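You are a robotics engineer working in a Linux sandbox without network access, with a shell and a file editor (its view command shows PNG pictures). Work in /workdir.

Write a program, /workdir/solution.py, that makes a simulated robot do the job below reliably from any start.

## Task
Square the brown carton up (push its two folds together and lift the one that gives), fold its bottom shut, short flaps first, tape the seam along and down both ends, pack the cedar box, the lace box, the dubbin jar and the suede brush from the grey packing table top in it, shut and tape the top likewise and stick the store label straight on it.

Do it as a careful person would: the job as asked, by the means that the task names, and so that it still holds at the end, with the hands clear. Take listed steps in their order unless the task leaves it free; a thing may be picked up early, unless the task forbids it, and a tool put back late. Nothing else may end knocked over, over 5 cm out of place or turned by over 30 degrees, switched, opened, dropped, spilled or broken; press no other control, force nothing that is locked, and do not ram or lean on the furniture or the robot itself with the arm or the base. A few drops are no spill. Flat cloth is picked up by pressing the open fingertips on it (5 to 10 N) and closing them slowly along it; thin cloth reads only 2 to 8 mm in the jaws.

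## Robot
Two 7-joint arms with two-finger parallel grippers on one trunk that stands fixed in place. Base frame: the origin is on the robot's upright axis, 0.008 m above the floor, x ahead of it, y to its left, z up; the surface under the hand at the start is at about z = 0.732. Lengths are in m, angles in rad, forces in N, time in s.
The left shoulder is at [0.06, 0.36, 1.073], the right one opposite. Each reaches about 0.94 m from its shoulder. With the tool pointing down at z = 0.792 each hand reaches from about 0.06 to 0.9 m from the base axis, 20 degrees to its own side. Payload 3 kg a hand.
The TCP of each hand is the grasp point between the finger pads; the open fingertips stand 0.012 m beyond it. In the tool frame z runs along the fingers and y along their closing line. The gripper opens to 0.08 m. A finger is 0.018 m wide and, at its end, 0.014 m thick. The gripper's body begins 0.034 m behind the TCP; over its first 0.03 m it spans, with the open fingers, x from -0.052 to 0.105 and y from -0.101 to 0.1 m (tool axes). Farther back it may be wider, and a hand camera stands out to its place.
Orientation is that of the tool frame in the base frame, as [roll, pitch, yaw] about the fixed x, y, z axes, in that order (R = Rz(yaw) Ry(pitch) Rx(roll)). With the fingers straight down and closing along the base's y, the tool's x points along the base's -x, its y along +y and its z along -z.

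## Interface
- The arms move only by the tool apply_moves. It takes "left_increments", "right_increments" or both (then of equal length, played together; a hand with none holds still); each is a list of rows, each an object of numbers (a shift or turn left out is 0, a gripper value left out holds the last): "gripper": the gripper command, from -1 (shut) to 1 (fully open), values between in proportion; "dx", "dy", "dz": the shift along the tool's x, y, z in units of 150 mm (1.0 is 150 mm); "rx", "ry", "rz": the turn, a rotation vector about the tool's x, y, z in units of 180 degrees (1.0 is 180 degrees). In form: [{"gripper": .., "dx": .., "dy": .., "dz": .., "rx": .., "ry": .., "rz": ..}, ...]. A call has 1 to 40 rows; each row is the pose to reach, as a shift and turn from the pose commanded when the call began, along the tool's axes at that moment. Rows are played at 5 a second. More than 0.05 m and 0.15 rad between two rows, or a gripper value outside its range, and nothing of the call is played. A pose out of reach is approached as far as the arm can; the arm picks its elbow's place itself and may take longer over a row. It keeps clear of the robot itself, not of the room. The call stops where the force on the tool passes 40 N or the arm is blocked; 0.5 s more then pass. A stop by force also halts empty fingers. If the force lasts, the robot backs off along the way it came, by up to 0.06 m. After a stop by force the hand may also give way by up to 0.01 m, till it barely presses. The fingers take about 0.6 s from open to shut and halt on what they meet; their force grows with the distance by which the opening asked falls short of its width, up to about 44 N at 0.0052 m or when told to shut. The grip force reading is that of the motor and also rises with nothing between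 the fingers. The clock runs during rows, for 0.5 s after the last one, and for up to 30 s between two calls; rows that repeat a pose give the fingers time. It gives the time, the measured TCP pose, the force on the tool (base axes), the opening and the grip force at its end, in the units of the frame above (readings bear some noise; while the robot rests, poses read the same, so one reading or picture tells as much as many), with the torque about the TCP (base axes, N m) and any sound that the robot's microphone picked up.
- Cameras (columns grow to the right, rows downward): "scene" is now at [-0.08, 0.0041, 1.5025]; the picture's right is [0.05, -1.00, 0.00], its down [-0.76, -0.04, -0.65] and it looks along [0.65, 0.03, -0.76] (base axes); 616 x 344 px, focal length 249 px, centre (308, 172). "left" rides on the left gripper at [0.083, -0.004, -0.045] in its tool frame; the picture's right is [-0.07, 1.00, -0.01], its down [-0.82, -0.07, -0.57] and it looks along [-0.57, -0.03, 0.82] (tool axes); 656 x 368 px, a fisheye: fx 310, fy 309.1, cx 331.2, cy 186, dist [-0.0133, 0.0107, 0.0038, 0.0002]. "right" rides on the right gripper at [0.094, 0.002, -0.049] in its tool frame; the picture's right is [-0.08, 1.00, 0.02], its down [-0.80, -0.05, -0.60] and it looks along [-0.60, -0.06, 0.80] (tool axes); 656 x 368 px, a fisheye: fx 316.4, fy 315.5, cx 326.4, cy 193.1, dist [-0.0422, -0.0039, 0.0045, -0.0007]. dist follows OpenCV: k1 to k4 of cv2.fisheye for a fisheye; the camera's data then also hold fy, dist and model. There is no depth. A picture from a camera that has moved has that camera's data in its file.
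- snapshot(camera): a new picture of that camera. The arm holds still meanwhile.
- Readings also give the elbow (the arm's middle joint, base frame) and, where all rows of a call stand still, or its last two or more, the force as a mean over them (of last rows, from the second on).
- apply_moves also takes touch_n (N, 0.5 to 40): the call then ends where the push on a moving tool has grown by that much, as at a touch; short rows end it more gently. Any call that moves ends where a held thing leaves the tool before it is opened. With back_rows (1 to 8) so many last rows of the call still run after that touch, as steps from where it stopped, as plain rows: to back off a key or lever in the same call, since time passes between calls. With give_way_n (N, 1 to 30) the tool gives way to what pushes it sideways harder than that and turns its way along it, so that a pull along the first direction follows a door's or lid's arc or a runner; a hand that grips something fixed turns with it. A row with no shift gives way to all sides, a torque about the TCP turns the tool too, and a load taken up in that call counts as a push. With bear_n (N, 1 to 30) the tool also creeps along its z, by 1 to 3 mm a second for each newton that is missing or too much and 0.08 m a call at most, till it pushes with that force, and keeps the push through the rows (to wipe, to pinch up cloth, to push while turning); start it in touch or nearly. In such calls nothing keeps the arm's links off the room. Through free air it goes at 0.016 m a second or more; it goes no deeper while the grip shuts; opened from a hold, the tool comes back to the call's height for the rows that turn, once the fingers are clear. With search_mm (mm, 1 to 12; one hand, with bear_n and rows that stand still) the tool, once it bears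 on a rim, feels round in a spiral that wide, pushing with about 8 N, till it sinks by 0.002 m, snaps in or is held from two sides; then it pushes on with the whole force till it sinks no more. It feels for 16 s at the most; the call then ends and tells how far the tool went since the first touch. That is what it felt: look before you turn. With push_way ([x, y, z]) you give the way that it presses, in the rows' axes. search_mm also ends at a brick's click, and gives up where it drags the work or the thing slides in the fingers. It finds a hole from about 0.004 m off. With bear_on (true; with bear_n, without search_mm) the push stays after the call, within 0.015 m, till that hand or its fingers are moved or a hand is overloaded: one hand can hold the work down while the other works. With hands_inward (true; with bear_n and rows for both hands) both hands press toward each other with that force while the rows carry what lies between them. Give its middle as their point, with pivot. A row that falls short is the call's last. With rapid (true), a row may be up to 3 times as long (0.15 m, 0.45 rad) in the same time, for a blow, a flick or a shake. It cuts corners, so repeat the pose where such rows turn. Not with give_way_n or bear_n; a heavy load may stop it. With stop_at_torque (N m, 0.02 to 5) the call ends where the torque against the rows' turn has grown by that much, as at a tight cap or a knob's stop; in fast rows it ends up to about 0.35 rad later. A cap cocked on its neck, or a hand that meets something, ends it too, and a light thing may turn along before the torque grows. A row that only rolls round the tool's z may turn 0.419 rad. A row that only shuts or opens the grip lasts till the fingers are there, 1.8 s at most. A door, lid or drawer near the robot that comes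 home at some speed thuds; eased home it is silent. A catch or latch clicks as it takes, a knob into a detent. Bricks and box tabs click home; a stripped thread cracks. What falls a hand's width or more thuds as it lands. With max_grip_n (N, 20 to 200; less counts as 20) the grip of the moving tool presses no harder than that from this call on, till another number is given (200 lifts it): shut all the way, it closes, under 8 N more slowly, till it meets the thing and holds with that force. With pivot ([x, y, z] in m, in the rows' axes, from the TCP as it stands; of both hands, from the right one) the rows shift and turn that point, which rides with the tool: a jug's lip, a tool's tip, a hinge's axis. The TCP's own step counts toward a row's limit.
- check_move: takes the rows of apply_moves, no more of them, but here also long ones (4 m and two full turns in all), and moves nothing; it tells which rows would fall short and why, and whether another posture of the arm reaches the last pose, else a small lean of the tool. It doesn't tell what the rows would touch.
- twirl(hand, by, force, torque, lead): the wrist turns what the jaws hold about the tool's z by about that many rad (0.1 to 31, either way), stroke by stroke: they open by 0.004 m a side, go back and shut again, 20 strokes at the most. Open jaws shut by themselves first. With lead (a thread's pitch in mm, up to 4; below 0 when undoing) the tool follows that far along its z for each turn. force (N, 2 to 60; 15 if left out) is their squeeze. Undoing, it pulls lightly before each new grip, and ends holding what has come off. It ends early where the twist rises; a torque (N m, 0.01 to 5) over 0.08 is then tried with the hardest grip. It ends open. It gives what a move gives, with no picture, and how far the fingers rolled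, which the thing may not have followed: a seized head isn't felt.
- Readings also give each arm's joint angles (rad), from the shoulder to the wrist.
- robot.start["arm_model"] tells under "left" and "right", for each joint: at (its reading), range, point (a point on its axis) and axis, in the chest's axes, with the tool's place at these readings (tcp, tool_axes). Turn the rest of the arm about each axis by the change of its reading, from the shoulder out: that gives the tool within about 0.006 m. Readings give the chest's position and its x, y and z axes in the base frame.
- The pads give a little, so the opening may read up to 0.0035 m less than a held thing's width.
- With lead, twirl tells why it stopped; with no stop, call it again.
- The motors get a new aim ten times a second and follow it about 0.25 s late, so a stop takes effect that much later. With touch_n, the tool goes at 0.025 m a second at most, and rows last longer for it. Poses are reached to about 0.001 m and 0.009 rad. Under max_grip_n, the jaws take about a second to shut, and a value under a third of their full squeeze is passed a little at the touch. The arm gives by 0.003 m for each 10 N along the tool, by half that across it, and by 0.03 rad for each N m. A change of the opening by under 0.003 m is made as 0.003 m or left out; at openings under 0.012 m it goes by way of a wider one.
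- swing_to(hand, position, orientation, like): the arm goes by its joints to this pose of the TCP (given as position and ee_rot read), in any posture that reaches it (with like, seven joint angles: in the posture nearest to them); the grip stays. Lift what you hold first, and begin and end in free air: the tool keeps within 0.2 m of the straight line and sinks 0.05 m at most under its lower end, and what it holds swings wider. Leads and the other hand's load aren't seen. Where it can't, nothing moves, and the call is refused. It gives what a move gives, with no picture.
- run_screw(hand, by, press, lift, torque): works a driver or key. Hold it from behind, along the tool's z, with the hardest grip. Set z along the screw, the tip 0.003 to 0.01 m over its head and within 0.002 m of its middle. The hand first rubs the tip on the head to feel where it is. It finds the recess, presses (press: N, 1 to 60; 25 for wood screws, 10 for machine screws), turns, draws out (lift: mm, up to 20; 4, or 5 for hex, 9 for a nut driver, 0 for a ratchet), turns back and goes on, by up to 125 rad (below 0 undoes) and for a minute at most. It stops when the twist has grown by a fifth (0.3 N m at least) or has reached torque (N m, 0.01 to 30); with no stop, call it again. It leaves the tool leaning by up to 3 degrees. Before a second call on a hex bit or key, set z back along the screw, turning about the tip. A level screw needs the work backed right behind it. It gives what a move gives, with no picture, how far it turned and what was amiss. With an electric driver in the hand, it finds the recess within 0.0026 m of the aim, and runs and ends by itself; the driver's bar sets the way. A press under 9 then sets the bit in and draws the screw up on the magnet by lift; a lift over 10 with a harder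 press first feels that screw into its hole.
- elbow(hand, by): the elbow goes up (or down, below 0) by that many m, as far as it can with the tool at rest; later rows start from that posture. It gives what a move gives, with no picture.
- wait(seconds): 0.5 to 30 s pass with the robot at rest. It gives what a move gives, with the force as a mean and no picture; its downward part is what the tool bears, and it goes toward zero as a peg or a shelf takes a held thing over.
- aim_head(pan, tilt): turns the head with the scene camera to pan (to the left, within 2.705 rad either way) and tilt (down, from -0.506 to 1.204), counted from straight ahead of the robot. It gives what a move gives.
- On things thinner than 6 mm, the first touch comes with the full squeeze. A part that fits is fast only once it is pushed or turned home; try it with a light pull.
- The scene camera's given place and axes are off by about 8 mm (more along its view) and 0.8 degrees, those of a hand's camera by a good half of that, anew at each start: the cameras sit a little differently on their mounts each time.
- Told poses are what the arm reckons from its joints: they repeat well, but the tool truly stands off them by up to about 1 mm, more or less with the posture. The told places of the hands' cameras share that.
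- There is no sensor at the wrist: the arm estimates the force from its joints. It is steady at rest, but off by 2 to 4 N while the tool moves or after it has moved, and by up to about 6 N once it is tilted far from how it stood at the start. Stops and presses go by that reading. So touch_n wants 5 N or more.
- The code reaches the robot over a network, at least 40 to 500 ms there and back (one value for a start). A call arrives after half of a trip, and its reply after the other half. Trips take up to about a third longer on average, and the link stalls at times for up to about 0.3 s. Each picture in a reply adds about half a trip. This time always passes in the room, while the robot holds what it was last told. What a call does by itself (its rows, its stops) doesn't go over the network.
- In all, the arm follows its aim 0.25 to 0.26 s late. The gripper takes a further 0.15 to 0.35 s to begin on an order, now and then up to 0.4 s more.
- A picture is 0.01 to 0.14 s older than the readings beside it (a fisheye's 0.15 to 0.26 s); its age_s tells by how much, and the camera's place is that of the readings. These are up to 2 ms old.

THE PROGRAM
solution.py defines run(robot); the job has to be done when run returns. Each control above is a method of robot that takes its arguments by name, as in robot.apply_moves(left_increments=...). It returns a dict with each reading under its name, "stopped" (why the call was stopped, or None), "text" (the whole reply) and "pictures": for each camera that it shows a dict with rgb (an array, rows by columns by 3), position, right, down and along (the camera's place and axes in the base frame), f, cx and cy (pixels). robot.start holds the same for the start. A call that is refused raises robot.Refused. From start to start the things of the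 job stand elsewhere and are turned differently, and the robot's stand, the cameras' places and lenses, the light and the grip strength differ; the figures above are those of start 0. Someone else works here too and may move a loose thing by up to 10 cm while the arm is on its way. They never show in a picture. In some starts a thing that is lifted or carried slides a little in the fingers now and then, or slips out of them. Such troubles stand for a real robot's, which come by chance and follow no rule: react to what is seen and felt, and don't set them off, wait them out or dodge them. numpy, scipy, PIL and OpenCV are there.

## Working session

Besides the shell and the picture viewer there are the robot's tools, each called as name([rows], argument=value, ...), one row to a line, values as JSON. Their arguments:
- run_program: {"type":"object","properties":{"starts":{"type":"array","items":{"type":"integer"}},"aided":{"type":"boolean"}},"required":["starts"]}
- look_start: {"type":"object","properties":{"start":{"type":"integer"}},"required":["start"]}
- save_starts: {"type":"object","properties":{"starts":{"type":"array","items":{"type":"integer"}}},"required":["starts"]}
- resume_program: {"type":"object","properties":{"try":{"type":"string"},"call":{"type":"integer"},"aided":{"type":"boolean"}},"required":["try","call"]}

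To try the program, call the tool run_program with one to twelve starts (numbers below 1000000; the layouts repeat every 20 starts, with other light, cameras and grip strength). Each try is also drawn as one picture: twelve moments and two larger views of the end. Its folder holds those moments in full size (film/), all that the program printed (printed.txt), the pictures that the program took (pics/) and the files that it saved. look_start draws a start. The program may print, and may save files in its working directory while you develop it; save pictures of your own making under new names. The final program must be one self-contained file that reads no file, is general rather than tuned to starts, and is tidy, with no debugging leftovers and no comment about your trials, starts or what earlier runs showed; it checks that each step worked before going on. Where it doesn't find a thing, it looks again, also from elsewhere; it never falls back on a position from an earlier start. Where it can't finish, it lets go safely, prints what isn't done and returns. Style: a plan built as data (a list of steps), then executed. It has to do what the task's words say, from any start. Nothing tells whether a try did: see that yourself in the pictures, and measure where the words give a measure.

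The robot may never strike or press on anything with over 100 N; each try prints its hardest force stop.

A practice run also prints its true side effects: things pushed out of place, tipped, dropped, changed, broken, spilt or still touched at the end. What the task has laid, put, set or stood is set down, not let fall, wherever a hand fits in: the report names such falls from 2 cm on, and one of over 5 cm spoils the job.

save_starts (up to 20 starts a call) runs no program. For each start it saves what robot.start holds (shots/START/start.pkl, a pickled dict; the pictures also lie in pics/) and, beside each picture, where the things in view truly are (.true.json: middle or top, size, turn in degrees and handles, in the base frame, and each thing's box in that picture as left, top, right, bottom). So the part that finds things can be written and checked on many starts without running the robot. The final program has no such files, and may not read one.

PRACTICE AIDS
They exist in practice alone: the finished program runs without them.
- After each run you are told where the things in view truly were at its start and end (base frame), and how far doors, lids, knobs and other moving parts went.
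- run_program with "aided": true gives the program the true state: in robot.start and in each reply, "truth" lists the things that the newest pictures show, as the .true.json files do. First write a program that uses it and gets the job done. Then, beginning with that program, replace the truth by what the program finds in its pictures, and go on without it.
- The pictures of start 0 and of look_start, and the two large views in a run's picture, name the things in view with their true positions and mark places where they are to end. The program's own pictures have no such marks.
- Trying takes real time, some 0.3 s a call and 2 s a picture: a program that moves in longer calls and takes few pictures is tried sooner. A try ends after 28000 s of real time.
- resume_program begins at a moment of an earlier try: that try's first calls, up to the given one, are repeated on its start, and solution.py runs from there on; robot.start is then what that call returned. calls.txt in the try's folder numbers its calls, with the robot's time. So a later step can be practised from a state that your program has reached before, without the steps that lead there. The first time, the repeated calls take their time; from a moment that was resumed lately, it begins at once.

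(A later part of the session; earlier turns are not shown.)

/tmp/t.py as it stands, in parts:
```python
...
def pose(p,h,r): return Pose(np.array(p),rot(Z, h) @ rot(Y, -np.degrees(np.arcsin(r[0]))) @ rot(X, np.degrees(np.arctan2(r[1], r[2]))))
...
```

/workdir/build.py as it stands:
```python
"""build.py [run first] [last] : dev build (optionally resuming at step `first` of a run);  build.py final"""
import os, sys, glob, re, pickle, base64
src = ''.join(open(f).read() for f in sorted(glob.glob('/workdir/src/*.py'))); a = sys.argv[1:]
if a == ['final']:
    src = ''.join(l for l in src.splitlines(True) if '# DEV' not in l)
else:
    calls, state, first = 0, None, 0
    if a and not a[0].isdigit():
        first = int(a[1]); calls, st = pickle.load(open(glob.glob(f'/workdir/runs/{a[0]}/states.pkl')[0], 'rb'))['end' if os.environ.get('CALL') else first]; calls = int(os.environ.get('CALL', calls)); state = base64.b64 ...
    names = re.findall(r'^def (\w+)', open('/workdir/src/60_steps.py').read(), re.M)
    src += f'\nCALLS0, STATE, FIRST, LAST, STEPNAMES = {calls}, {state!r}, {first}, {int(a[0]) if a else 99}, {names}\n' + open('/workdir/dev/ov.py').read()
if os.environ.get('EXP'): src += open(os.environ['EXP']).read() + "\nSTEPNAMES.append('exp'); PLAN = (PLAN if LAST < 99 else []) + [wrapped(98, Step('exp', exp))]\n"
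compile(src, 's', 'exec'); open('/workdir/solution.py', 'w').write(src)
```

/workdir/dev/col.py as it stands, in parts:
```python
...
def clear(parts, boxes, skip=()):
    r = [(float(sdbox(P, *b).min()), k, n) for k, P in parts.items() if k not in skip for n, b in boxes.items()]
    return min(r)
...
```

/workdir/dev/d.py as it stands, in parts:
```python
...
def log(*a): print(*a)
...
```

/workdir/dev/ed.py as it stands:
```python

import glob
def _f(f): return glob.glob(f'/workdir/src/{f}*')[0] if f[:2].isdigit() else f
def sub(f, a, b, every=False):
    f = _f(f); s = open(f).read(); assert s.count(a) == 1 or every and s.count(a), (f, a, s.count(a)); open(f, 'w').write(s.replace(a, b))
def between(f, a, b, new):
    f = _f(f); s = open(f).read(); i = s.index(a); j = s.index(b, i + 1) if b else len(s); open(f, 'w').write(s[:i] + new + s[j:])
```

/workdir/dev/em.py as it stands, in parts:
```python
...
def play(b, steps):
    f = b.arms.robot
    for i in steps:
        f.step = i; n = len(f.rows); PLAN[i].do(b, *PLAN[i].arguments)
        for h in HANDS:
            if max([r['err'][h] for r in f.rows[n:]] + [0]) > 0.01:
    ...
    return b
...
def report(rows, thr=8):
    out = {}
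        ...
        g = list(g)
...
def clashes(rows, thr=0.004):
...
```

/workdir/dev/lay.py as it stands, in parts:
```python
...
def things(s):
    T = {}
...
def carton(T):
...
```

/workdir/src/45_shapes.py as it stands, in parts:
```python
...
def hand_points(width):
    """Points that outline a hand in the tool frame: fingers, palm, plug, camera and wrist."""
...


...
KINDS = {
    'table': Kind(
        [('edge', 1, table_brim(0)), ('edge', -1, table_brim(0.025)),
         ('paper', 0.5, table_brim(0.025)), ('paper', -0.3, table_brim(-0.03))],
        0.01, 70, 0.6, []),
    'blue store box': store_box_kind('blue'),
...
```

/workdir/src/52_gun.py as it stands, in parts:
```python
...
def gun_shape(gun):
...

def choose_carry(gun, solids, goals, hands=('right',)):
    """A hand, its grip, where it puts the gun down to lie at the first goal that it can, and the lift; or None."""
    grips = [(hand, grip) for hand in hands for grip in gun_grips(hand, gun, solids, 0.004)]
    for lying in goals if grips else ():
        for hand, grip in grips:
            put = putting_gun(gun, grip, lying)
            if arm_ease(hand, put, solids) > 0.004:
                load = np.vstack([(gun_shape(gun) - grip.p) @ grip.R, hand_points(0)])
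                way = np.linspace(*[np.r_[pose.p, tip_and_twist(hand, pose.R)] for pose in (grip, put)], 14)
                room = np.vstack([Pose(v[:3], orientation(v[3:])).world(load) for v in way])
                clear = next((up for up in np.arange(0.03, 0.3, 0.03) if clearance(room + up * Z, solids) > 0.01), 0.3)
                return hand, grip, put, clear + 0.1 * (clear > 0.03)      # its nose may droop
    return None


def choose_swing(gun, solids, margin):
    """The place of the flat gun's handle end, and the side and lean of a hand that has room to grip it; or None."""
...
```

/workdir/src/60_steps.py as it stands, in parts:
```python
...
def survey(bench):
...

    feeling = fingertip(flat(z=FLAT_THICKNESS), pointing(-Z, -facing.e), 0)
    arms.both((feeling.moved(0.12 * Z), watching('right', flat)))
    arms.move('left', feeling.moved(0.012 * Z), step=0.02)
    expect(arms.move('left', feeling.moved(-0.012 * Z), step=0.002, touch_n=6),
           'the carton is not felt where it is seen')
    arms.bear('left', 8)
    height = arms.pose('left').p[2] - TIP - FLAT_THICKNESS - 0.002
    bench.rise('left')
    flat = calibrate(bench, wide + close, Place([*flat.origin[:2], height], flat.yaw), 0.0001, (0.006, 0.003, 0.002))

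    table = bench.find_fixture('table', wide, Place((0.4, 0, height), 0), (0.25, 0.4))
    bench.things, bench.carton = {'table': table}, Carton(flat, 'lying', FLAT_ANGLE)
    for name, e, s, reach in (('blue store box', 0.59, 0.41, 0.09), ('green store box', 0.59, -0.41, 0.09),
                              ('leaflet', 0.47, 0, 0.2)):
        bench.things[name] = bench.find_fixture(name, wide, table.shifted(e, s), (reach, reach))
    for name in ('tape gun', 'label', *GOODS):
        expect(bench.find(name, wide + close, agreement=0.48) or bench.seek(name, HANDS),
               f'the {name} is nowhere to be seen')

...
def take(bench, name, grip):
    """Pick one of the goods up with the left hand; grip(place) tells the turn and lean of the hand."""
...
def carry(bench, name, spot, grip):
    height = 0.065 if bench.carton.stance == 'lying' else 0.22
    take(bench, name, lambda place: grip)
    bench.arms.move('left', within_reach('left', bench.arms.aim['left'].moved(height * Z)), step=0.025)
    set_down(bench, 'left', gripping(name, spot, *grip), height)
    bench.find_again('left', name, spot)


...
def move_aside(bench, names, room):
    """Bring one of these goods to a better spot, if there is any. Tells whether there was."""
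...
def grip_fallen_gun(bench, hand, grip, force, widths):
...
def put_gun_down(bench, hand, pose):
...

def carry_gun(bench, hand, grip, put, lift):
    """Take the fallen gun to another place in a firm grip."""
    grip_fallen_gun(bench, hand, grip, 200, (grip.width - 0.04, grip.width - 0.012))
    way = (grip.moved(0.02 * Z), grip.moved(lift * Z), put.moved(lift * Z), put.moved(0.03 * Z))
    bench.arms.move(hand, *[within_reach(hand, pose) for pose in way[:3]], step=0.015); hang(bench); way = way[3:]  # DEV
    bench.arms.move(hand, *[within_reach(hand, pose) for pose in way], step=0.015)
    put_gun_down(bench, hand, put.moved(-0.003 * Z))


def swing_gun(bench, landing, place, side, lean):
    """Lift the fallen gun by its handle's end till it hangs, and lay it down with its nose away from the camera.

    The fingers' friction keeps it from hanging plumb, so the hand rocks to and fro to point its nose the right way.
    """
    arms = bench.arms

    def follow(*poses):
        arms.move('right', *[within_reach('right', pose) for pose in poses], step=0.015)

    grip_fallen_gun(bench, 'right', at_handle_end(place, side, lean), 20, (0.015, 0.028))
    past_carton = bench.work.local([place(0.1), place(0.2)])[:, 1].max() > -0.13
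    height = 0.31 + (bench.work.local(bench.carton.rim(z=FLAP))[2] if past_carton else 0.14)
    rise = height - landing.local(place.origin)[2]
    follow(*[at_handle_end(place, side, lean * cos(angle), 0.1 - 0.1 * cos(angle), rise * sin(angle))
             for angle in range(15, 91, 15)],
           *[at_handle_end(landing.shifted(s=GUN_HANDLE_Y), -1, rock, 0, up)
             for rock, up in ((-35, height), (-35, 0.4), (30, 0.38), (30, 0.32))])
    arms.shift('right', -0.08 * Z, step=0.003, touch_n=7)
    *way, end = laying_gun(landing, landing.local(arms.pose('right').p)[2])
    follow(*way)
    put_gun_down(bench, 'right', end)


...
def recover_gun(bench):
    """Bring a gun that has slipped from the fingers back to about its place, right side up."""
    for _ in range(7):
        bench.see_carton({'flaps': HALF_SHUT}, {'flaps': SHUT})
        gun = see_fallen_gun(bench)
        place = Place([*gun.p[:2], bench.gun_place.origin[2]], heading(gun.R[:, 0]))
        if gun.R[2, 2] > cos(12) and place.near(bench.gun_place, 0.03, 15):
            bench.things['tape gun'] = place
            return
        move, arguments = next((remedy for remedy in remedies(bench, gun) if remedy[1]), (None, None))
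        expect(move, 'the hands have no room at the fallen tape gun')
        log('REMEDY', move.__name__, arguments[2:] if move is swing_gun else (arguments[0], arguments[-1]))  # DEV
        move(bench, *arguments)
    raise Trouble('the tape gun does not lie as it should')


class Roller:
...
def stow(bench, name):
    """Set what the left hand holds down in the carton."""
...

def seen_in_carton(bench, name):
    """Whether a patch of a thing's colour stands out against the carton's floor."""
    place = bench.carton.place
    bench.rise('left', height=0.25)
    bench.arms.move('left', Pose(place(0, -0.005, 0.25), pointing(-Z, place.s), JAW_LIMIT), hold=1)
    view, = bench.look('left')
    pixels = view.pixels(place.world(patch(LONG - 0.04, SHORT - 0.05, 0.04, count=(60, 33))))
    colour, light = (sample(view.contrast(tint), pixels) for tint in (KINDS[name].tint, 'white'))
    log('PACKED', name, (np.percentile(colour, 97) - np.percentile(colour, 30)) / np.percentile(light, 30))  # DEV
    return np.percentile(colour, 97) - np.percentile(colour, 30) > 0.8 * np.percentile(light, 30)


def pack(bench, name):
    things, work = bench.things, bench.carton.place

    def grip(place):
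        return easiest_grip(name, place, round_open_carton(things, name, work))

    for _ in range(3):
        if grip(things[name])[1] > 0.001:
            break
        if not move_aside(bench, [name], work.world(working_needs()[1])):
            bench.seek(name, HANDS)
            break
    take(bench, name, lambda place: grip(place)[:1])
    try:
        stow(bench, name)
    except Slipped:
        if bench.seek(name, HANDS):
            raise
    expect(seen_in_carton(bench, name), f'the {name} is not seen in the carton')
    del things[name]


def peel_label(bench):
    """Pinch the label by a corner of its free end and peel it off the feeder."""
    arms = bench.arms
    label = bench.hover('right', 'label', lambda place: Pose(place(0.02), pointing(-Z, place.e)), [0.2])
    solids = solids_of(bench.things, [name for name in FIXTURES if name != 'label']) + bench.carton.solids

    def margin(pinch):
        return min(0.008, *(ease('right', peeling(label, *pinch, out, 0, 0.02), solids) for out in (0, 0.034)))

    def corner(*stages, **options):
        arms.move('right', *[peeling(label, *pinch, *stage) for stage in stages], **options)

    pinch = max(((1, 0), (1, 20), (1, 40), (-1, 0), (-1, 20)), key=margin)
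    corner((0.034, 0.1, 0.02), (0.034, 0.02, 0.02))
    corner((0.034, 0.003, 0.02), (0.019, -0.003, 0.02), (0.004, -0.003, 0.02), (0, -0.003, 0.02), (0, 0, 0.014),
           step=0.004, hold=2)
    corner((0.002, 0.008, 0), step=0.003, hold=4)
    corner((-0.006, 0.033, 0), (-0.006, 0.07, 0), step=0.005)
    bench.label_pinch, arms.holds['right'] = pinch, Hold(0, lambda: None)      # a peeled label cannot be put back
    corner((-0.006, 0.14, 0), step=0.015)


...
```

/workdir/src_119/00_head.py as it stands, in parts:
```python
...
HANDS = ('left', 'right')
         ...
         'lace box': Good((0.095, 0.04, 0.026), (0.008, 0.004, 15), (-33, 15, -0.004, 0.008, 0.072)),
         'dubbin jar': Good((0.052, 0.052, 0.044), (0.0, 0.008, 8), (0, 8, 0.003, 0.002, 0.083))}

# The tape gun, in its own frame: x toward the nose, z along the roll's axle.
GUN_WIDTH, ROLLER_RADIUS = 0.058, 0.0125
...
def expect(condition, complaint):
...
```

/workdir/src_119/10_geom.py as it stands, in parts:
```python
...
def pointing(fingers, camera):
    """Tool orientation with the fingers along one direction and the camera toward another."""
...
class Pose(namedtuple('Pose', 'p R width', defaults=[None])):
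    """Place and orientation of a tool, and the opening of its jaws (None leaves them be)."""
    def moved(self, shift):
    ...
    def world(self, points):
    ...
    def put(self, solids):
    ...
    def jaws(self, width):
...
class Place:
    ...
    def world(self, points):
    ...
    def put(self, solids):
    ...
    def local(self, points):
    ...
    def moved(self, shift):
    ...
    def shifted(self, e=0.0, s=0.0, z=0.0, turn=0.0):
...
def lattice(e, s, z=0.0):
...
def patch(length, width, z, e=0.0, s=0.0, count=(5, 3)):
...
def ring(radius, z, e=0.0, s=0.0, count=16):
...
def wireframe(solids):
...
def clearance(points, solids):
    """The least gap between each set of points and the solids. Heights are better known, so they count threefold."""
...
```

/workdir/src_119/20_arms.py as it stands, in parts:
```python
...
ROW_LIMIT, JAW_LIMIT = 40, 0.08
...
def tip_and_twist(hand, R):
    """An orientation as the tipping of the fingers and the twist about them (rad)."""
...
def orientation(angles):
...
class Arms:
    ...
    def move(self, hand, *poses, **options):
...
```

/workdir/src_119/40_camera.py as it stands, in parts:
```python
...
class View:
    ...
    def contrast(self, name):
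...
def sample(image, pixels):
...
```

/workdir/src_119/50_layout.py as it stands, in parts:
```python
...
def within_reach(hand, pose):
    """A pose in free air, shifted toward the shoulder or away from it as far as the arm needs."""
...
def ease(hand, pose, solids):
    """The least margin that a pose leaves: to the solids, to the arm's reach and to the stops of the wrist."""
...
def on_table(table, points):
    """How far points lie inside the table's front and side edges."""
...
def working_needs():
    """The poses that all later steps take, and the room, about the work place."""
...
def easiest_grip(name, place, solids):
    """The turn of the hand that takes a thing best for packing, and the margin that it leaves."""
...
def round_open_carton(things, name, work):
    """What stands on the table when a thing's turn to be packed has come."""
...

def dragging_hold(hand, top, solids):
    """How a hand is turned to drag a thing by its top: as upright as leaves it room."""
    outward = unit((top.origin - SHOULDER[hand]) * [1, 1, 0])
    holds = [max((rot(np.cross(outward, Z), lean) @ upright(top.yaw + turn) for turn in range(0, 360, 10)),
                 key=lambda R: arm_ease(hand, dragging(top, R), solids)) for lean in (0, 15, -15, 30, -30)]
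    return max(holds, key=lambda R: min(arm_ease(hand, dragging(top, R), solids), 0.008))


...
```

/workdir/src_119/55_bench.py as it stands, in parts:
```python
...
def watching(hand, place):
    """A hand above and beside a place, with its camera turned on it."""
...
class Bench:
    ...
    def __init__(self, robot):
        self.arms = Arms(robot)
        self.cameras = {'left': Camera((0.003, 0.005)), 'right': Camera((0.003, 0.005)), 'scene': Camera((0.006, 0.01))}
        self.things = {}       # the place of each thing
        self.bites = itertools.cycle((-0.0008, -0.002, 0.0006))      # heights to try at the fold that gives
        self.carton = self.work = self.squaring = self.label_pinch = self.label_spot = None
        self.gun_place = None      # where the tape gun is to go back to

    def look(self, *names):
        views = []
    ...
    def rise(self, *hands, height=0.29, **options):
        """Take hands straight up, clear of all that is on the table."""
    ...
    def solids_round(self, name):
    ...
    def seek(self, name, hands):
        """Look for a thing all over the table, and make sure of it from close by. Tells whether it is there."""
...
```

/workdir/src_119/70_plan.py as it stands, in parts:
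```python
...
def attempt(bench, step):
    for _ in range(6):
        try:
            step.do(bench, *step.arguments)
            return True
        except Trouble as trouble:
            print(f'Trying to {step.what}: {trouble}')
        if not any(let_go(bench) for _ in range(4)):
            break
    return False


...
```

```bash
cd /workdir && python3 - <<'E'
exec(open('dev/ed.py').read())
between('60','def seen_in_carton','def pack(','''def seen_in_carton(bench, name, aside):
    """Whether a small patch of a thing's colour stands out against the carton's floor."""
    place, tint = bench.carton.place, KINDS[name].tint.replace('tan', 'white')      # what is tan is just lighter
    bench.rise('left', height=0.25)
    bench.arms.move('left', Pose(place(0, aside, 0.25), pointing(-Z, place.s), JAW_LIMIT), hold=1)
    view, = bench.look('left')
    pixels = view.pixels(place.world(lattice(np.linspace(-0.09, 0.09, 61), np.linspace(-0.048, 0.048, 33), 0.04)))
    colour, light = sample(view.contrast(tint), pixels), sample(view.contrast('white'), pixels)
    log('PACKED', name, np.percentile(ndimage.white_tophat(colour, 22), 97) / np.percentile(light, 30))  # DEV
    return np.percentile(ndimage.white_tophat(colour, 22), 97) > np.percentile(light, 30)


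''')
sub('60',"expect(seen_in_carton(bench, name), f'","expect(any(seen_in_carton(bench, name, aside) for aside in (-0.005, -0.07)), f'")
sub('60','''    bench.rise('left')
    if bench.carton.place.local(arms.aim['left'].p)[1] < 0.1:
        arms.move('left', watching('left', bench.carton.place))
''','''    lifted = arms.aim['left'].moved(CARRYING_HEIGHT * Z)
    arms.move('left', lifted, lifted.moved(choose_way_in(bench.things, name, lifted, bench.solids_round(name))))
    bench.rise('left', height=0.25)
    if bench.carton.place.local(arms.aim['left'].p)[1] < 0.1:
        arms.move('left', watching('left', bench.carton.place.shifted(0.04)))
''')
sub('60',"height = 0.065 if bench","height = CARRYING_HEIGHT if bench")
sub('00','''0.002, 0.083))}
''','''0.002, 0.083))}
CARRYING_HEIGHT = 0.065      # takes one of them over the others
''')
sub('50','def dragging_hold(','''def choose_way_in(things, name, pose, solids):
    """The level shift that brings a lifted thing in from the table's edge, as far as there is room."""
    table, load = things['table'], things[name].shifted(z=CARRYING_HEIGHT).world(wireframe(KINDS[name].solids))

    def margin(shift):
        return min(ease('left', pose.moved(shift).jaws(JAW_LIMIT), solids), clearance(load + shift, solids), 0.02)

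    shifts = [shift for shift in patch(0.15, 0.3, 0, e=0.075, count=(7, 7)) @ table.axes
              if all(margin(share * shift) >= margin(0) for share in (0.25, 0.5, 0.75, 1))]
    return max(shifts, key=lambda shift: min(on_table(table, pose.p + shift), 0.17) - 0.2 * np.linalg.norm(shift))


def dragging_hold(''')
sub('52','''    """A hand, its grip, where it puts the gun down to lie at the first goal that it can, and the lift; or None."""''',
 '''    """A hand, and its way from its grip to where it puts the gun down at the first goal that it can; or None."""''')
between('52','''                load = np.vstack([(gun_shape''','''    return None


def choose_swing''','''                return hand, carrying_gun(hand, gun, grip, put, solids)
''')
sub('52','def choose_carry(','''def carrying_gun(hand, gun, grip, put, solids):
    """The way of a hand that takes the gun out from under its neighbours, over all that is in the way, and down."""
    shape = np.vstack([gun_shape(gun), grip.world(hand_points(0))])
    out = max([0 * X, *ring(0.025, 0)], key=lambda shift: min(clearance(shape + shift, solids), 0.015))
    start, load = grip.moved(out), (shape - grip.p) @ grip.R
    way = np.linspace(*[np.r_[pose.p, tip_and_twist(hand, pose.R)] for pose in (start, put)], 14)
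    room = np.vstack([Pose(v[:3], orientation(v[3:])).world(load) for v in way])
    lift = next((up for up in np.arange(0.03, 0.3, 0.03) if clearance(room + up * Z, solids) > 0.01), 0.3)
    lift += 0.1 * (lift > 0.03)      # its nose may droop
    aloft = [within_reach(hand, pose.moved(up * Z)) for pose, up in ((start, lift), (put, lift), (put, 0.03))]
    return [grip, start.moved(0.01 * Z), *aloft, put.moved(-0.003 * Z)]


def choose_carry(''')
between('60','def carry_gun(','def swing_gun','''def carry_gun(bench, hand, way):
    """Take the fallen gun to another place in a firm grip."""
    grip, *lifted, put = way
    grip_fallen_gun(bench, hand, grip, 200, (grip.width - 0.04, grip.width - 0.012))
    bench.arms.move(hand, *lifted, step=0.015)
    put_gun_down(bench, hand, put)


''')
sub('60',"else (arguments[0], arguments[-1]))  # DEV","else (arguments[0], [p.p for p in arguments[1]] if move is carry_gun else arguments[-1]))  # DEV")
sub('70','for _ in range(6):','for _ in range(8):')
E
python3 dev/wrap.py; python3 build.py final; python3 dev/lint.py; cat dev/g7.py; cat dev/m2.py | head -40; python3 -c "
exec(open('dev/d.py').read()); print(patch(0.15, 0.3, 0, e=0.075, count=(7, 7))[:8], patch(0.15, 0.3, 0, e=0.075, count=(7, 7))[3].tolist())"
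```

```text
long fit_outline 46
tail "d.')\n" False
exec(open('/workdir/dev/g5.py').read().split("if __name__")[0])
import re, time
_put = putting_gun; LAST = []
def putting_gun(gun, grip, lying): LAST.append(lying); return _put(gun, grip, lying)
ims = []
for d in sorted(glob.glob(f'/workdir/runs/{sys.argv[1]}*')):
    b = bench_of(os.path.basename(d)); b.gun_place = b.gun_place or b.things['tape gun']; fresh = False
    for l in open(d + '/log.txt'):
        fresh |= l.startswith(('DROP', 'REAL', 'FAIL Slip'))
        if fresh and l.startswith('FALLEN ('):
            fresh = False; p, h, r = eval(l[7:l.index(') [[') + 1], {'array': np.array})
            R = rot(Z, h) @ rot(Y, -np.degrees(np.arcsin(r[0]))) @ rot(X, np.degrees(np.arctan2(r[1], r[2]))); gun = first = Pose(p - 0.029 * R[:, 2], R); seq = []; t = time.time()
            for k in range(7):
                if gun.R[2, 2] > cos(12) and Place(gun.p, heading(gun.R[:, 0])).near(b.gun_place, 0.03, 15): break
                move, a = next((r for r in remedies(b, gun) if r[1]), (None, None))
                if move is carry_gun: gun = LAST[-1]; seq.append(f'carry {a[0][0]}{a[3]:.2f}')
                elif move is swing_gun: gun = lying_gun(a[0]); seq.append('swing')
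                elif move is stroke: gun = gun.moved(a[2]); seq.append(f'shove {a[0][0]}{np.linalg.norm(a[2]):.2f}')
                else: seq.append('STUCK'); ims.append(top(b, gun, extra=first.put(list(GUN_PARTS.values())))); break
            print(d[-3:], p, h, r[2], seq, round(time.time() - t), flush=True)
if ims: save(ims, cols=3)
exec(open('/workdir/dev/em.py').read())
from multiprocessing import Pool
def one(k):
    b=play(world(k),range(1,20)); R=b.arms.robot.rows; w=b.work
    pickle.dump([{a:r[a] for a in ('step','line','kind','q','aim','w','P')} for r in R],open(f'/tmp/rows{k}.pkl','wb'))
    return k,w.values[[0,1,3]],'cl%.0f sl%.0f'%(1000*clearance(w.world(working_needs()[1]),solids_of(b.things,FIXTURES)),1000*slack_at(w,working_needs()[0])),report(R),'|',clashes(R)+' | '+selfdist(R)
L=set()
for r in Pool(2).imap(one,map(int,sys.argv[1:]) if sys.argv[1:] else range(20)): print(*r); L|=set(map(int,re.findall(r'L(\d+)',r[3]+r[5])))
for l in sorted(L)[:25]: print(l,LINES[l-1].strip()[:100])
[[ 0.    -0.15   0.   ]
 [ 0.    -0.1    0.   ]
 [ 0.    -0.05   0.   ]
 [ 0.     0.     0.   ]
 [ 0.     0.05   0.   ]
 [ 0.     0.1    0.   ]
 [ 0.     0.15   0.   ]
 [ 0.025 -0.15   0.   ]] [0.0, 0.0, 0.0]
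```

```bash
cd /workdir && python3 - <<'E'
exec(open('dev/ed.py').read())
between('60','def pack(','def peel_label','''def take_for_packing(bench, name):
    things, work = bench.things, bench.carton.place

    def grip(place):
        return easiest_grip(name, place, round_open_carton(things, name, work))

    for _ in range(3):
        if grip(things[name])[1] > 0.001:
            break
        if not move_aside(bench, [name], work.world(working_needs()[1])):
            bench.seek(name, HANDS)
            break
    take(bench, name, lambda place: grip(place)[:1])


def pack(bench, name):
    """Pack one of the goods. One that has been on its way before may be anywhere on the table, or in the carton."""
    if name != bench.on_its_way or bench.seek(name, HANDS):
        take_for_packing(bench, name)
        bench.on_its_way = name
        stow(bench, name)
    expect(any(seen_in_carton(bench, name, aside) for aside in (-0.005, -0.05)),
           f'the {name} is not seen in the carton')
    del bench.things[name]


''')
sub('55','''        self.gun_place = None      # where the tape gun is to go back to
''','''        self.gun_place = None       # where the tape gun is to go back to
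        self.on_its_way = None      # which of the goods was last taken toward the carton
''')
sub('dev/g7.py',"{a[3]:.2f}","{a[1][2].p[2] - a[1][0].p[2]:.2f} out{np.linalg.norm((a[1][1].p - a[1][0].p)[:2]):.3f}")
E
python3 build.py final; python3 dev/lint.py; grep -n "seen_in_carton\|def play\|def world\|__new__" dev/em.py | cut -c1-220
cat > dev/m9.py <<'E'
exec(open('/workdir/dev/em.py').read())
from multiprocessing import Pool
_w = choose_way_in; OUT = []
def choose_way_in(things, name, pose, solids):
    s = _w(things, name, pose, solids); OUT.append(f"{name[0]} {on_table(things['table'], pose.p):.2f}>{on_table(things['table'], pose.p + s):.2f} ({np.linalg.norm(s):.2f})"); return s
def one(k):
    OUT.clear(); b = play(world(k), range(1, 15)); R = [r for r in b.arms.robot.rows if r['step'] >= 11]
    return k, list(OUT), 'watch %.2f' % on_table(b.things['table'], watching('left', b.work.shifted(0.04)).p), report(R), clashes(R)
for r in Pool(2).imap(one, range(20)): print(*r, flush=True)
E
OMP_NUM_THREADS=1 timeout 560 python3 dev/m9.py 2>&1 | cut -c1-260 | tail -30
```

```text
long fit_outline 46
tail "d.')\n" False
73:def seen_in_carton(bench, name):
78:def world(k):
81:def play(b, steps):
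111:def world(k): b = _world(k); b.arms.robot.bench = b; b.arms.robot.rows.clear(); return b
multiprocessing.pool.RemoteTraceback: 
"""
Traceback (most recent call last):
  File "/workdir/dev/m9.py", line 7, in one
    OUT.clear(); b = play(world(k), range(1, 15)); R = [r for r in b.arms.robot.rows if r['step'] >= 11]
                     ~~~~^^^^^^^^^^^^^^^^^^^^^^^^
  File "<string>", line 84, in play
  File "src", line 2219, in tape_seam
  File "src", line 2189, in is_taped
TypeError: 'int' object is not iterable
"""

The above exception was the direct cause of the following exception:

Traceback (most recent call last):
  File "/workdir/dev/m9.py", line 9, in <module>
    for r in Pool(2).imap(one, range(20)): print(*r, flush=True)
             ~~~~~~~~~~~~^^^^^^^^^^^^^^^^
TypeError: 'int' object is not iterable
```

```bash
cd /workdir && sed -i 's/^def seen_in_carton(bench, name):/def seen_in_carton(bench, name, aside=0):/' dev/em.py && sed -i 's/^from multiprocessing import Pool/from multiprocessing import Pool\ndef is_taped(b): return True/' dev/m9.py && sed -n 73,77p dev/em.py | cut -c1-250; OMP_NUM_THREADS=1 timeout 560 python3 dev/m9.py 2>&1 | cut -c1-260 | tail -24
```

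```text
def seen_in_carton(bench, name, aside=0):
    place = bench.carton.place; bench.arms.move("left", Pose(place(0, -0.005, 0.25), pointing(-Z, place.s), JAW_LIMIT)); return True
def _find(self, name, views, near=None, kind=None): self.things[name] = near or self.things[name]; return self.things[name]
Bench.find = _find
expect = lambda *a: None; FIRM_GIVE = 0
0 ['s 0.07>0.17 (0.10)', 'c 0.18>0.18 (0.00)', 'l 0.26>0.26 (0.00)', 'd 0.16>0.21 (0.05)'] watch 0.24  
1 ['s 0.13>0.18 (0.05)', 'c 0.14>0.19 (0.05)', 'l 0.23>0.23 (0.00)', 'd 0.34>0.34 (0.00)'] watch 0.19  
2 ['s 0.10>0.15 (0.05)', 'c 0.18>0.18 (0.00)', 'l 0.08>0.18 (0.10)', 'd 0.06>0.19 (0.12)'] watch 0.18  
3 ['s 0.13>0.17 (0.06)', 'c 0.26>0.26 (0.00)', 'l 0.19>0.19 (0.00)', 'd 0.10>0.20 (0.10)'] watch 0.21  
4 ['s 0.10>0.18 (0.07)', 'c 0.14>0.19 (0.05)', 'l 0.27>0.27 (0.00)', 'd 0.11>0.18 (0.07)'] watch 0.22  
5 ['s 0.05>0.14 (0.10)', 'c 0.16>0.16 (0.00)', 'l 0.28>0.28 (0.00)', 'd 0.10>0.15 (0.05)'] watch 0.15  
6 ['s 0.34>0.34 (0.00)', 'c 0.19>0.19 (0.00)', 'l 0.07>0.17 (0.10)', 'd 0.17>0.17 (0.00)'] watch 0.20  
7 ['s 0.13>0.18 (0.05)', 'c 0.25>0.25 (0.00)', 'l 0.33>0.33 (0.00)', 'd 0.11>0.18 (0.07)'] watch 0.20  
8 ['s 0.10>0.18 (0.09)', 'c 0.18>0.18 (0.00)', 'l 0.08>0.18 (0.10)', 'd 0.05>0.18 (0.12)'] watch 0.22  
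9 ['s 0.14>0.19 (0.05)', 'c 0.11>0.16 (0.05)', 'l 0.06>0.16 (0.10)', 'd 0.07>0.17 (0.11)'] watch 0.21  
10 ['s 0.18>0.18 (0.00)', 'c 0.22>0.22 (0.00)', 'l 0.09>0.19 (0.10)', 'd 0.34>0.34 (0.00)'] watch 0.19  
11 ['s 0.16>0.16 (0.00)', 'c 0.22>0.22 (0.00)', 'l 0.29>0.29 (0.00)', 'd 0.18>0.18 (0.00)'] watch 0.30  
12 ['s 0.14>0.18 (0.06)', 'c 0.16>0.21 (0.05)', 'l 0.26>0.26 (0.00)', 'd 0.11>0.19 (0.07)'] watch 0.22  
13 ['s 0.17>0.17 (0.00)', 'c 0.15>0.20 (0.05)', 'l 0.32>0.32 (0.00)', 'd 0.23>0.23 (0.00)'] watch 0.33  
14 ['s 0.11>0.14 (0.02)', 'c 0.13>0.18 (0.05)', 'l 0.09>0.19 (0.10)', 'd 0.06>0.16 (0.14)'] watch 0.17 s11L2259l:J7=0 
15 ['s 0.07>0.17 (0.10)', 'c 0.12>0.17 (0.07)', 'l 0.15>0.20 (0.05)', 'd 0.28>0.28 (0.00)'] watch 0.18  
16 ['s 0.11>0.19 (0.07)', 'c 0.27>0.27 (0.00)', 'l 0.36>0.36 (0.00)', 'd 0.07>0.17 (0.11)'] watch 0.26  
17 ['s 0.10>0.18 (0.09)', 'c 0.19>0.19 (0.00)', 'l 0.13>0.18 (0.05)', 'd 0.19>0.19 (0.00)'] watch 0.29 s11L2259l:J4=7 
18 ['s 0.06>0.19 (0.13)', 'c 0.09>0.19 (0.10)', 'l 0.30>0.30 (0.00)', 'd 0.07>0.17 (0.10)'] watch 0.21  
19 ['s 0.27>0.27 (0.00)', 'c 0.17>0.17 (0.00)', 'l 0.05>0.15 (0.10)', 'd 0.16>0.16 (0.00)'] watch 0.17  
```

```bash
cd /workdir && cat src/[0-7]*.py | sed -n 2256,2260p; grep -n "def report" -A8 dev/em.py | cut -c1-260; cat dev/m1.py | cut -c1-250
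```

```text
    arms, rim = bench.arms, bench.see_carton({}, {'flaps': SPREAD}).rim
    arms.both(spreading(rim, 0, 0.16), spreading(rim, 0, 0.1))
    arms.both(*[spreading(rim, angle) for angle in (*range(0, 106, 15), *range(105, 29, -15))], step=0.012)
    bench.rise(*HANDS)
    expect(max(bench.see_carton({'flaps': SPREAD}, {}).flaps[::2]) < -40, 'a long flap does not stay out of the way')
91:def report(rows, thr=8):
92-    out = {}
93-    for (step, line), g in itertools.groupby(rows, lambda r: (r['step'], r['line'])):
94-        g = list(g)
95-        for h in HANDS:
96-            M = margins(g, h); e = max(r['err'][h] for r in g); M[:, 3] = np.minimum(M[:, 3] * 2, np.degrees([r['q'][h][3] for r in g]) - 22); m = max(M.min(), 0) - (e > 0.002)
97-            if m < min(thr, out.get((step, h), [99])[0]) and np.ptp(M, axis=0).max() > 0.5: out[step, h] = (m, f"s{step}L{line}{h[0]}:J{M.min(0).argmin() + 1}={M.min():.0f}" + (f'!{e * 1000:.0f}' if e > 0.002 else ''))
98-    return ' '.join(v[1] for v in out.values())[:200]
99-def worst(rows, h):
exec(open('/workdir/dev/em.py').read())
R=pickle.load(open(f'/tmp/rows{sys.argv[1]}.pkl','rb')); h=HANDS[sys.argv[3]=='r']
for (step,line),g in itertools.groupby([r for r in R if r['step']==int(sys.argv[2])],lambda r:(r['step'],r['line'])):
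    g=list(g); r=g[-1]
    if np.ptp([x['q'][h] for x in g],axis=0).max()>0.01: print(line,r['aim'][h][0].round(2),np.degrees(r['q'][h]).round().astype(int),LINES[line-1].strip()[:30])
```

```bash
cd /workdir && python3 - <<'E'
exec(open('dev/ed.py').read())
between('50','''    def margin(shift):
        return min(ease('left', pose.moved(shift).jaws''','def dragging_hold(','''    def margin(shift):
        return min(ease('left', pose.moved(shift).jaws(JAW_LIMIT), solids), clearance(load + shift, solids))

    shifts = [0 * X] + [shift for shift in patch(0.125, 0.3, 0, e=0.0875, count=(6, 7)) @ table.axes
                        if all(margin(share * shift) > 0.02 * share for share in (0.25, 0.5, 0.75, 1))]
    return max(shifts, key=lambda shift: min(on_table(table, pose.p + shift), 0.17) - 0.2 * np.linalg.norm(shift))


''')
sub('dev/m9.py','report(R), clashes(R)','report(R), clashes(R), [LINES[int(l) - 1].strip()[:50] for l in re.findall(r"L(\\d+)", report(R))]')
E
OMP_NUM_THREADS=1 timeout 560 python3 dev/m9.py 2>&1 | cut -c1-260 | tail -24 | awk '/J[0-9]=|>0\.(0|1[0-3])/'; OMP_NUM_THREADS=1 timeout 300 python3 dev/g7.py 118 | cut -c1-150
```

```text
9 ['s 0.14>0.14 (0.00)', 'c 0.11>0.11 (0.00)', 'l 0.06>0.16 (0.10)', 'd 0.07>0.17 (0.14)'] watch 0.21   []
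14 ['s 0.11>0.14 (0.02)', 'c 0.13>0.18 (0.06)', 'l 0.09>0.19 (0.10)', 'd 0.06>0.16 (0.14)'] watch 0.17 s11L2259l:J7=0  ["arms.move('left', lifted, lifted.moved(choose_way_"]
17 ['s 0.10>0.18 (0.09)', 'c 0.19>0.19 (0.00)', 'l 0.13>0.18 (0.06)', 'd 0.19>0.19 (0.00)'] watch 0.29 s11L2259l:J4=7  ["arms.move('left', lifted, lifted.moved(choose_way_"]
111 [ 0.784 -0.015  0.799] 63 0.52 ['shove r0.10', 'carry r0.28 out0.000'] 12
152 [ 1.001 -0.035  0.771] 149 1.0 ['STUCK'] 28
153 [ 0.655 -0.099  0.795] 151 -0.02 ['carry r0.25 out0.000'] 0
153 [ 0.657 -0.2    0.773] 139 1.0 ['shove r0.04', 'carry r0.19 out0.000'] 4
153 [ 0.81  -0.138  0.773] -163 -1.0 ['shove r0.14', 'carry r0.25 out0.000', 'swing'] 9
153 [ 0.705 -0.008  0.797] 59 -0.03 ['shove r0.06', 'carry r0.16 out0.000'] 2
155 [ 0.526 -0.265  0.77 ] 7 1.0 [] 0
156 [ 0.789 -0.012  0.812] -161 0.0 ['carry r0.22 out0.025'] 0
158 [0.811 0.095 0.761] -167 1.0 ['shove r0.12', 'carry r0.31 out0.000'] 8
158 [0.726 0.226 0.785] -105 0.07 ['carry l0.28 out0.000'] 0
158 [0.693 0.179 0.761] -152 1.0 ['shove r0.09', 'carry r0.31 out0.000'] 7
158 [ 0.629 -0.006  0.761] 49 1.0 ['carry r0.03 out0.000'] 0
158 [0.643 0.012 0.782] -173 -0.0 ['carry r0.22 out0.000'] 0
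159 [ 0.479 -0.357  0.76 ] -12 1.0 [] 0
159 [ 0.568 -0.421  0.813] -177 -0.02 ['carry r0.22 out0.000'] 0
159 [ 0.459 -0.376  0.76 ] -8 1.0 [] 0
159 [0.717 0.01  0.76 ] -141 1.0 ['shove r0.06', 'carry r0.22 out0.000'] 4
160 [0.835 0.067 0.76 ] -99 -1.0 ['shove r0.05', 'shove r0.21', 'carry r0.31 out0.000', 'swing'] 32
160 [ 0.48  -0.259  0.761] 17 1.0 ['carry r0.03 out0.000'] 0
160 [ 0.698 -0.109  0.761] -142 1.0 ['carry r0.22 out0.000'] 0
160 [ 0.789 -0.05   0.761] -115 1.0 ['shove r0.05', 'shove r0.18', 'carry r0.28 out0.000'] 36
162 [ 0.597 -0.109  0.776] -122 -1.0 ['carry r0.19 out0.000', 'swing', 'carry r0.03 out0.000'] 1
162 [ 0.413 -0.328  0.776] -18 1.0 [] 0
162 [0.633 0.    0.776] -127 1.0 ['shove r0.05', 'carry r0.28 out0.000'] 5
162 [ 0.687 -0.003  0.775] 50 -1.0 ['carry r0.22 out0.000', 'swing', 'carry r0.03 out0.000'] 1
163 [ 0.732 -0.001  0.795] -180 0.01 ['carry r0.28 out0.000'] 0
163 [0.797 0.153 0.773] -178 1.0 ['carry l0.16 out0.025'] 0
163 [0.637 0.059 0.798] -138 0.05 ['carry r0.19 out0.000'] 0
```

```bash
cd /workdir && cat > /tmp/t.py <<'E'
exec(open('/workdir/dev/em.py').read())
def is_taped(b): return True
for k in (14,17):
    b = play(world(k), range(1, 12)); h='left'
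    for (step,line),g in itertools.groupby([r for r in b.arms.robot.rows if r['step']==11],lambda r:(r['step'],r['line'])):
        g=list(g); r=g[-1]
        if np.ptp([x['q'][h] for x in g],axis=0).max()>0.01:
            for r in (g if 'lifted' in LINES[line-1] else g[-1:]): print(k, line,r['aim'][h][0].round(3),np.degrees(r['q'][h]).round().astype(int), round(ease(h, Pose(*r['aim'][h][:2], 0.08), b.solids_round('suede brush')), 3), LINES[line-1].strip()[:30])
        if 'lifted' in LINES[line-1]: break
E
OMP_NUM_THREADS=1 python3 /tmp/t.py | tail -24
```

```text
14 1689 [0.471 0.351 0.815] [ -13   14   21  160   31  -12 -207] 0.024 pose = hold(bench.hover(hand, 
14 1691 [0.471 0.351 0.765] [ -15   27   22  157   27  -22 -207] 0.013 if not arms.move(hand, pose, s
14 2259 [0.471 0.351 0.797] [ -14   19   22  159   30  -16 -207] 0.017 arms.move('left', lifted, lift
14 2259 [0.471 0.351 0.83 ] [ -10   10   19  161   33   -9 -208] 0.024 arms.move('left', lifted, lift
14 2259 [0.496 0.35  0.83 ] [  -1   12   10  157   34   -7 -209] 0.024 arms.move('left', lifted, lift
17 1689 [0.321 0.502 0.817] [-34  -1   6 168 -45  24 -35] 0.013 pose = hold(bench.hover(hand, 
17 1691 [0.312 0.498 0.767] [-34  12   2 163 -67  19 -15] 0.019 if not arms.move(hand, pose, s
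17 2259 [0.312 0.498 0.8  ] [-35   3   5 167 -54  21 -28] 0.007 arms.move('left', lifted, lift
17 2259 [0.312 0.498 0.832] [-35  -6   8 170 -39  25 -40] 0.001 arms.move('left', lifted, lift
17 2259 [0.34  0.486 0.832] [-32  -4  10 167 -36  27 -38] 0.024 arms.move('left', lifted, lift
17 2259 [0.368 0.474 0.832] [-30  -1  12 163 -34  29 -37] 0.048 arms.move('left', lifted, lift
17 2259 [0.395 0.462 0.832] [-28   2  14 158 -32  31 -35] 0.073 arms.move('left', lifted, lift
```

```bash
cd /workdir && python3 - <<'E'
exec(open('dev/ed.py').read())
sub('60',"lifted = arms.aim['left'].moved(CARRYING_HEIGHT * Z)","lifted = within_reach('left', arms.aim['left'].moved(CARRYING_HEIGHT * Z))")
E
python3 dev/wrap.py; python3 build.py final; python3 dev/lint.py; python3 build.py; rm -rf src_120; cp -r src src_120; df -h /workdir | tail -1
```

```text
long fit_outline 46
tail "d.')\n" False
/dev/vda        252G   18G   64G  22% /
```

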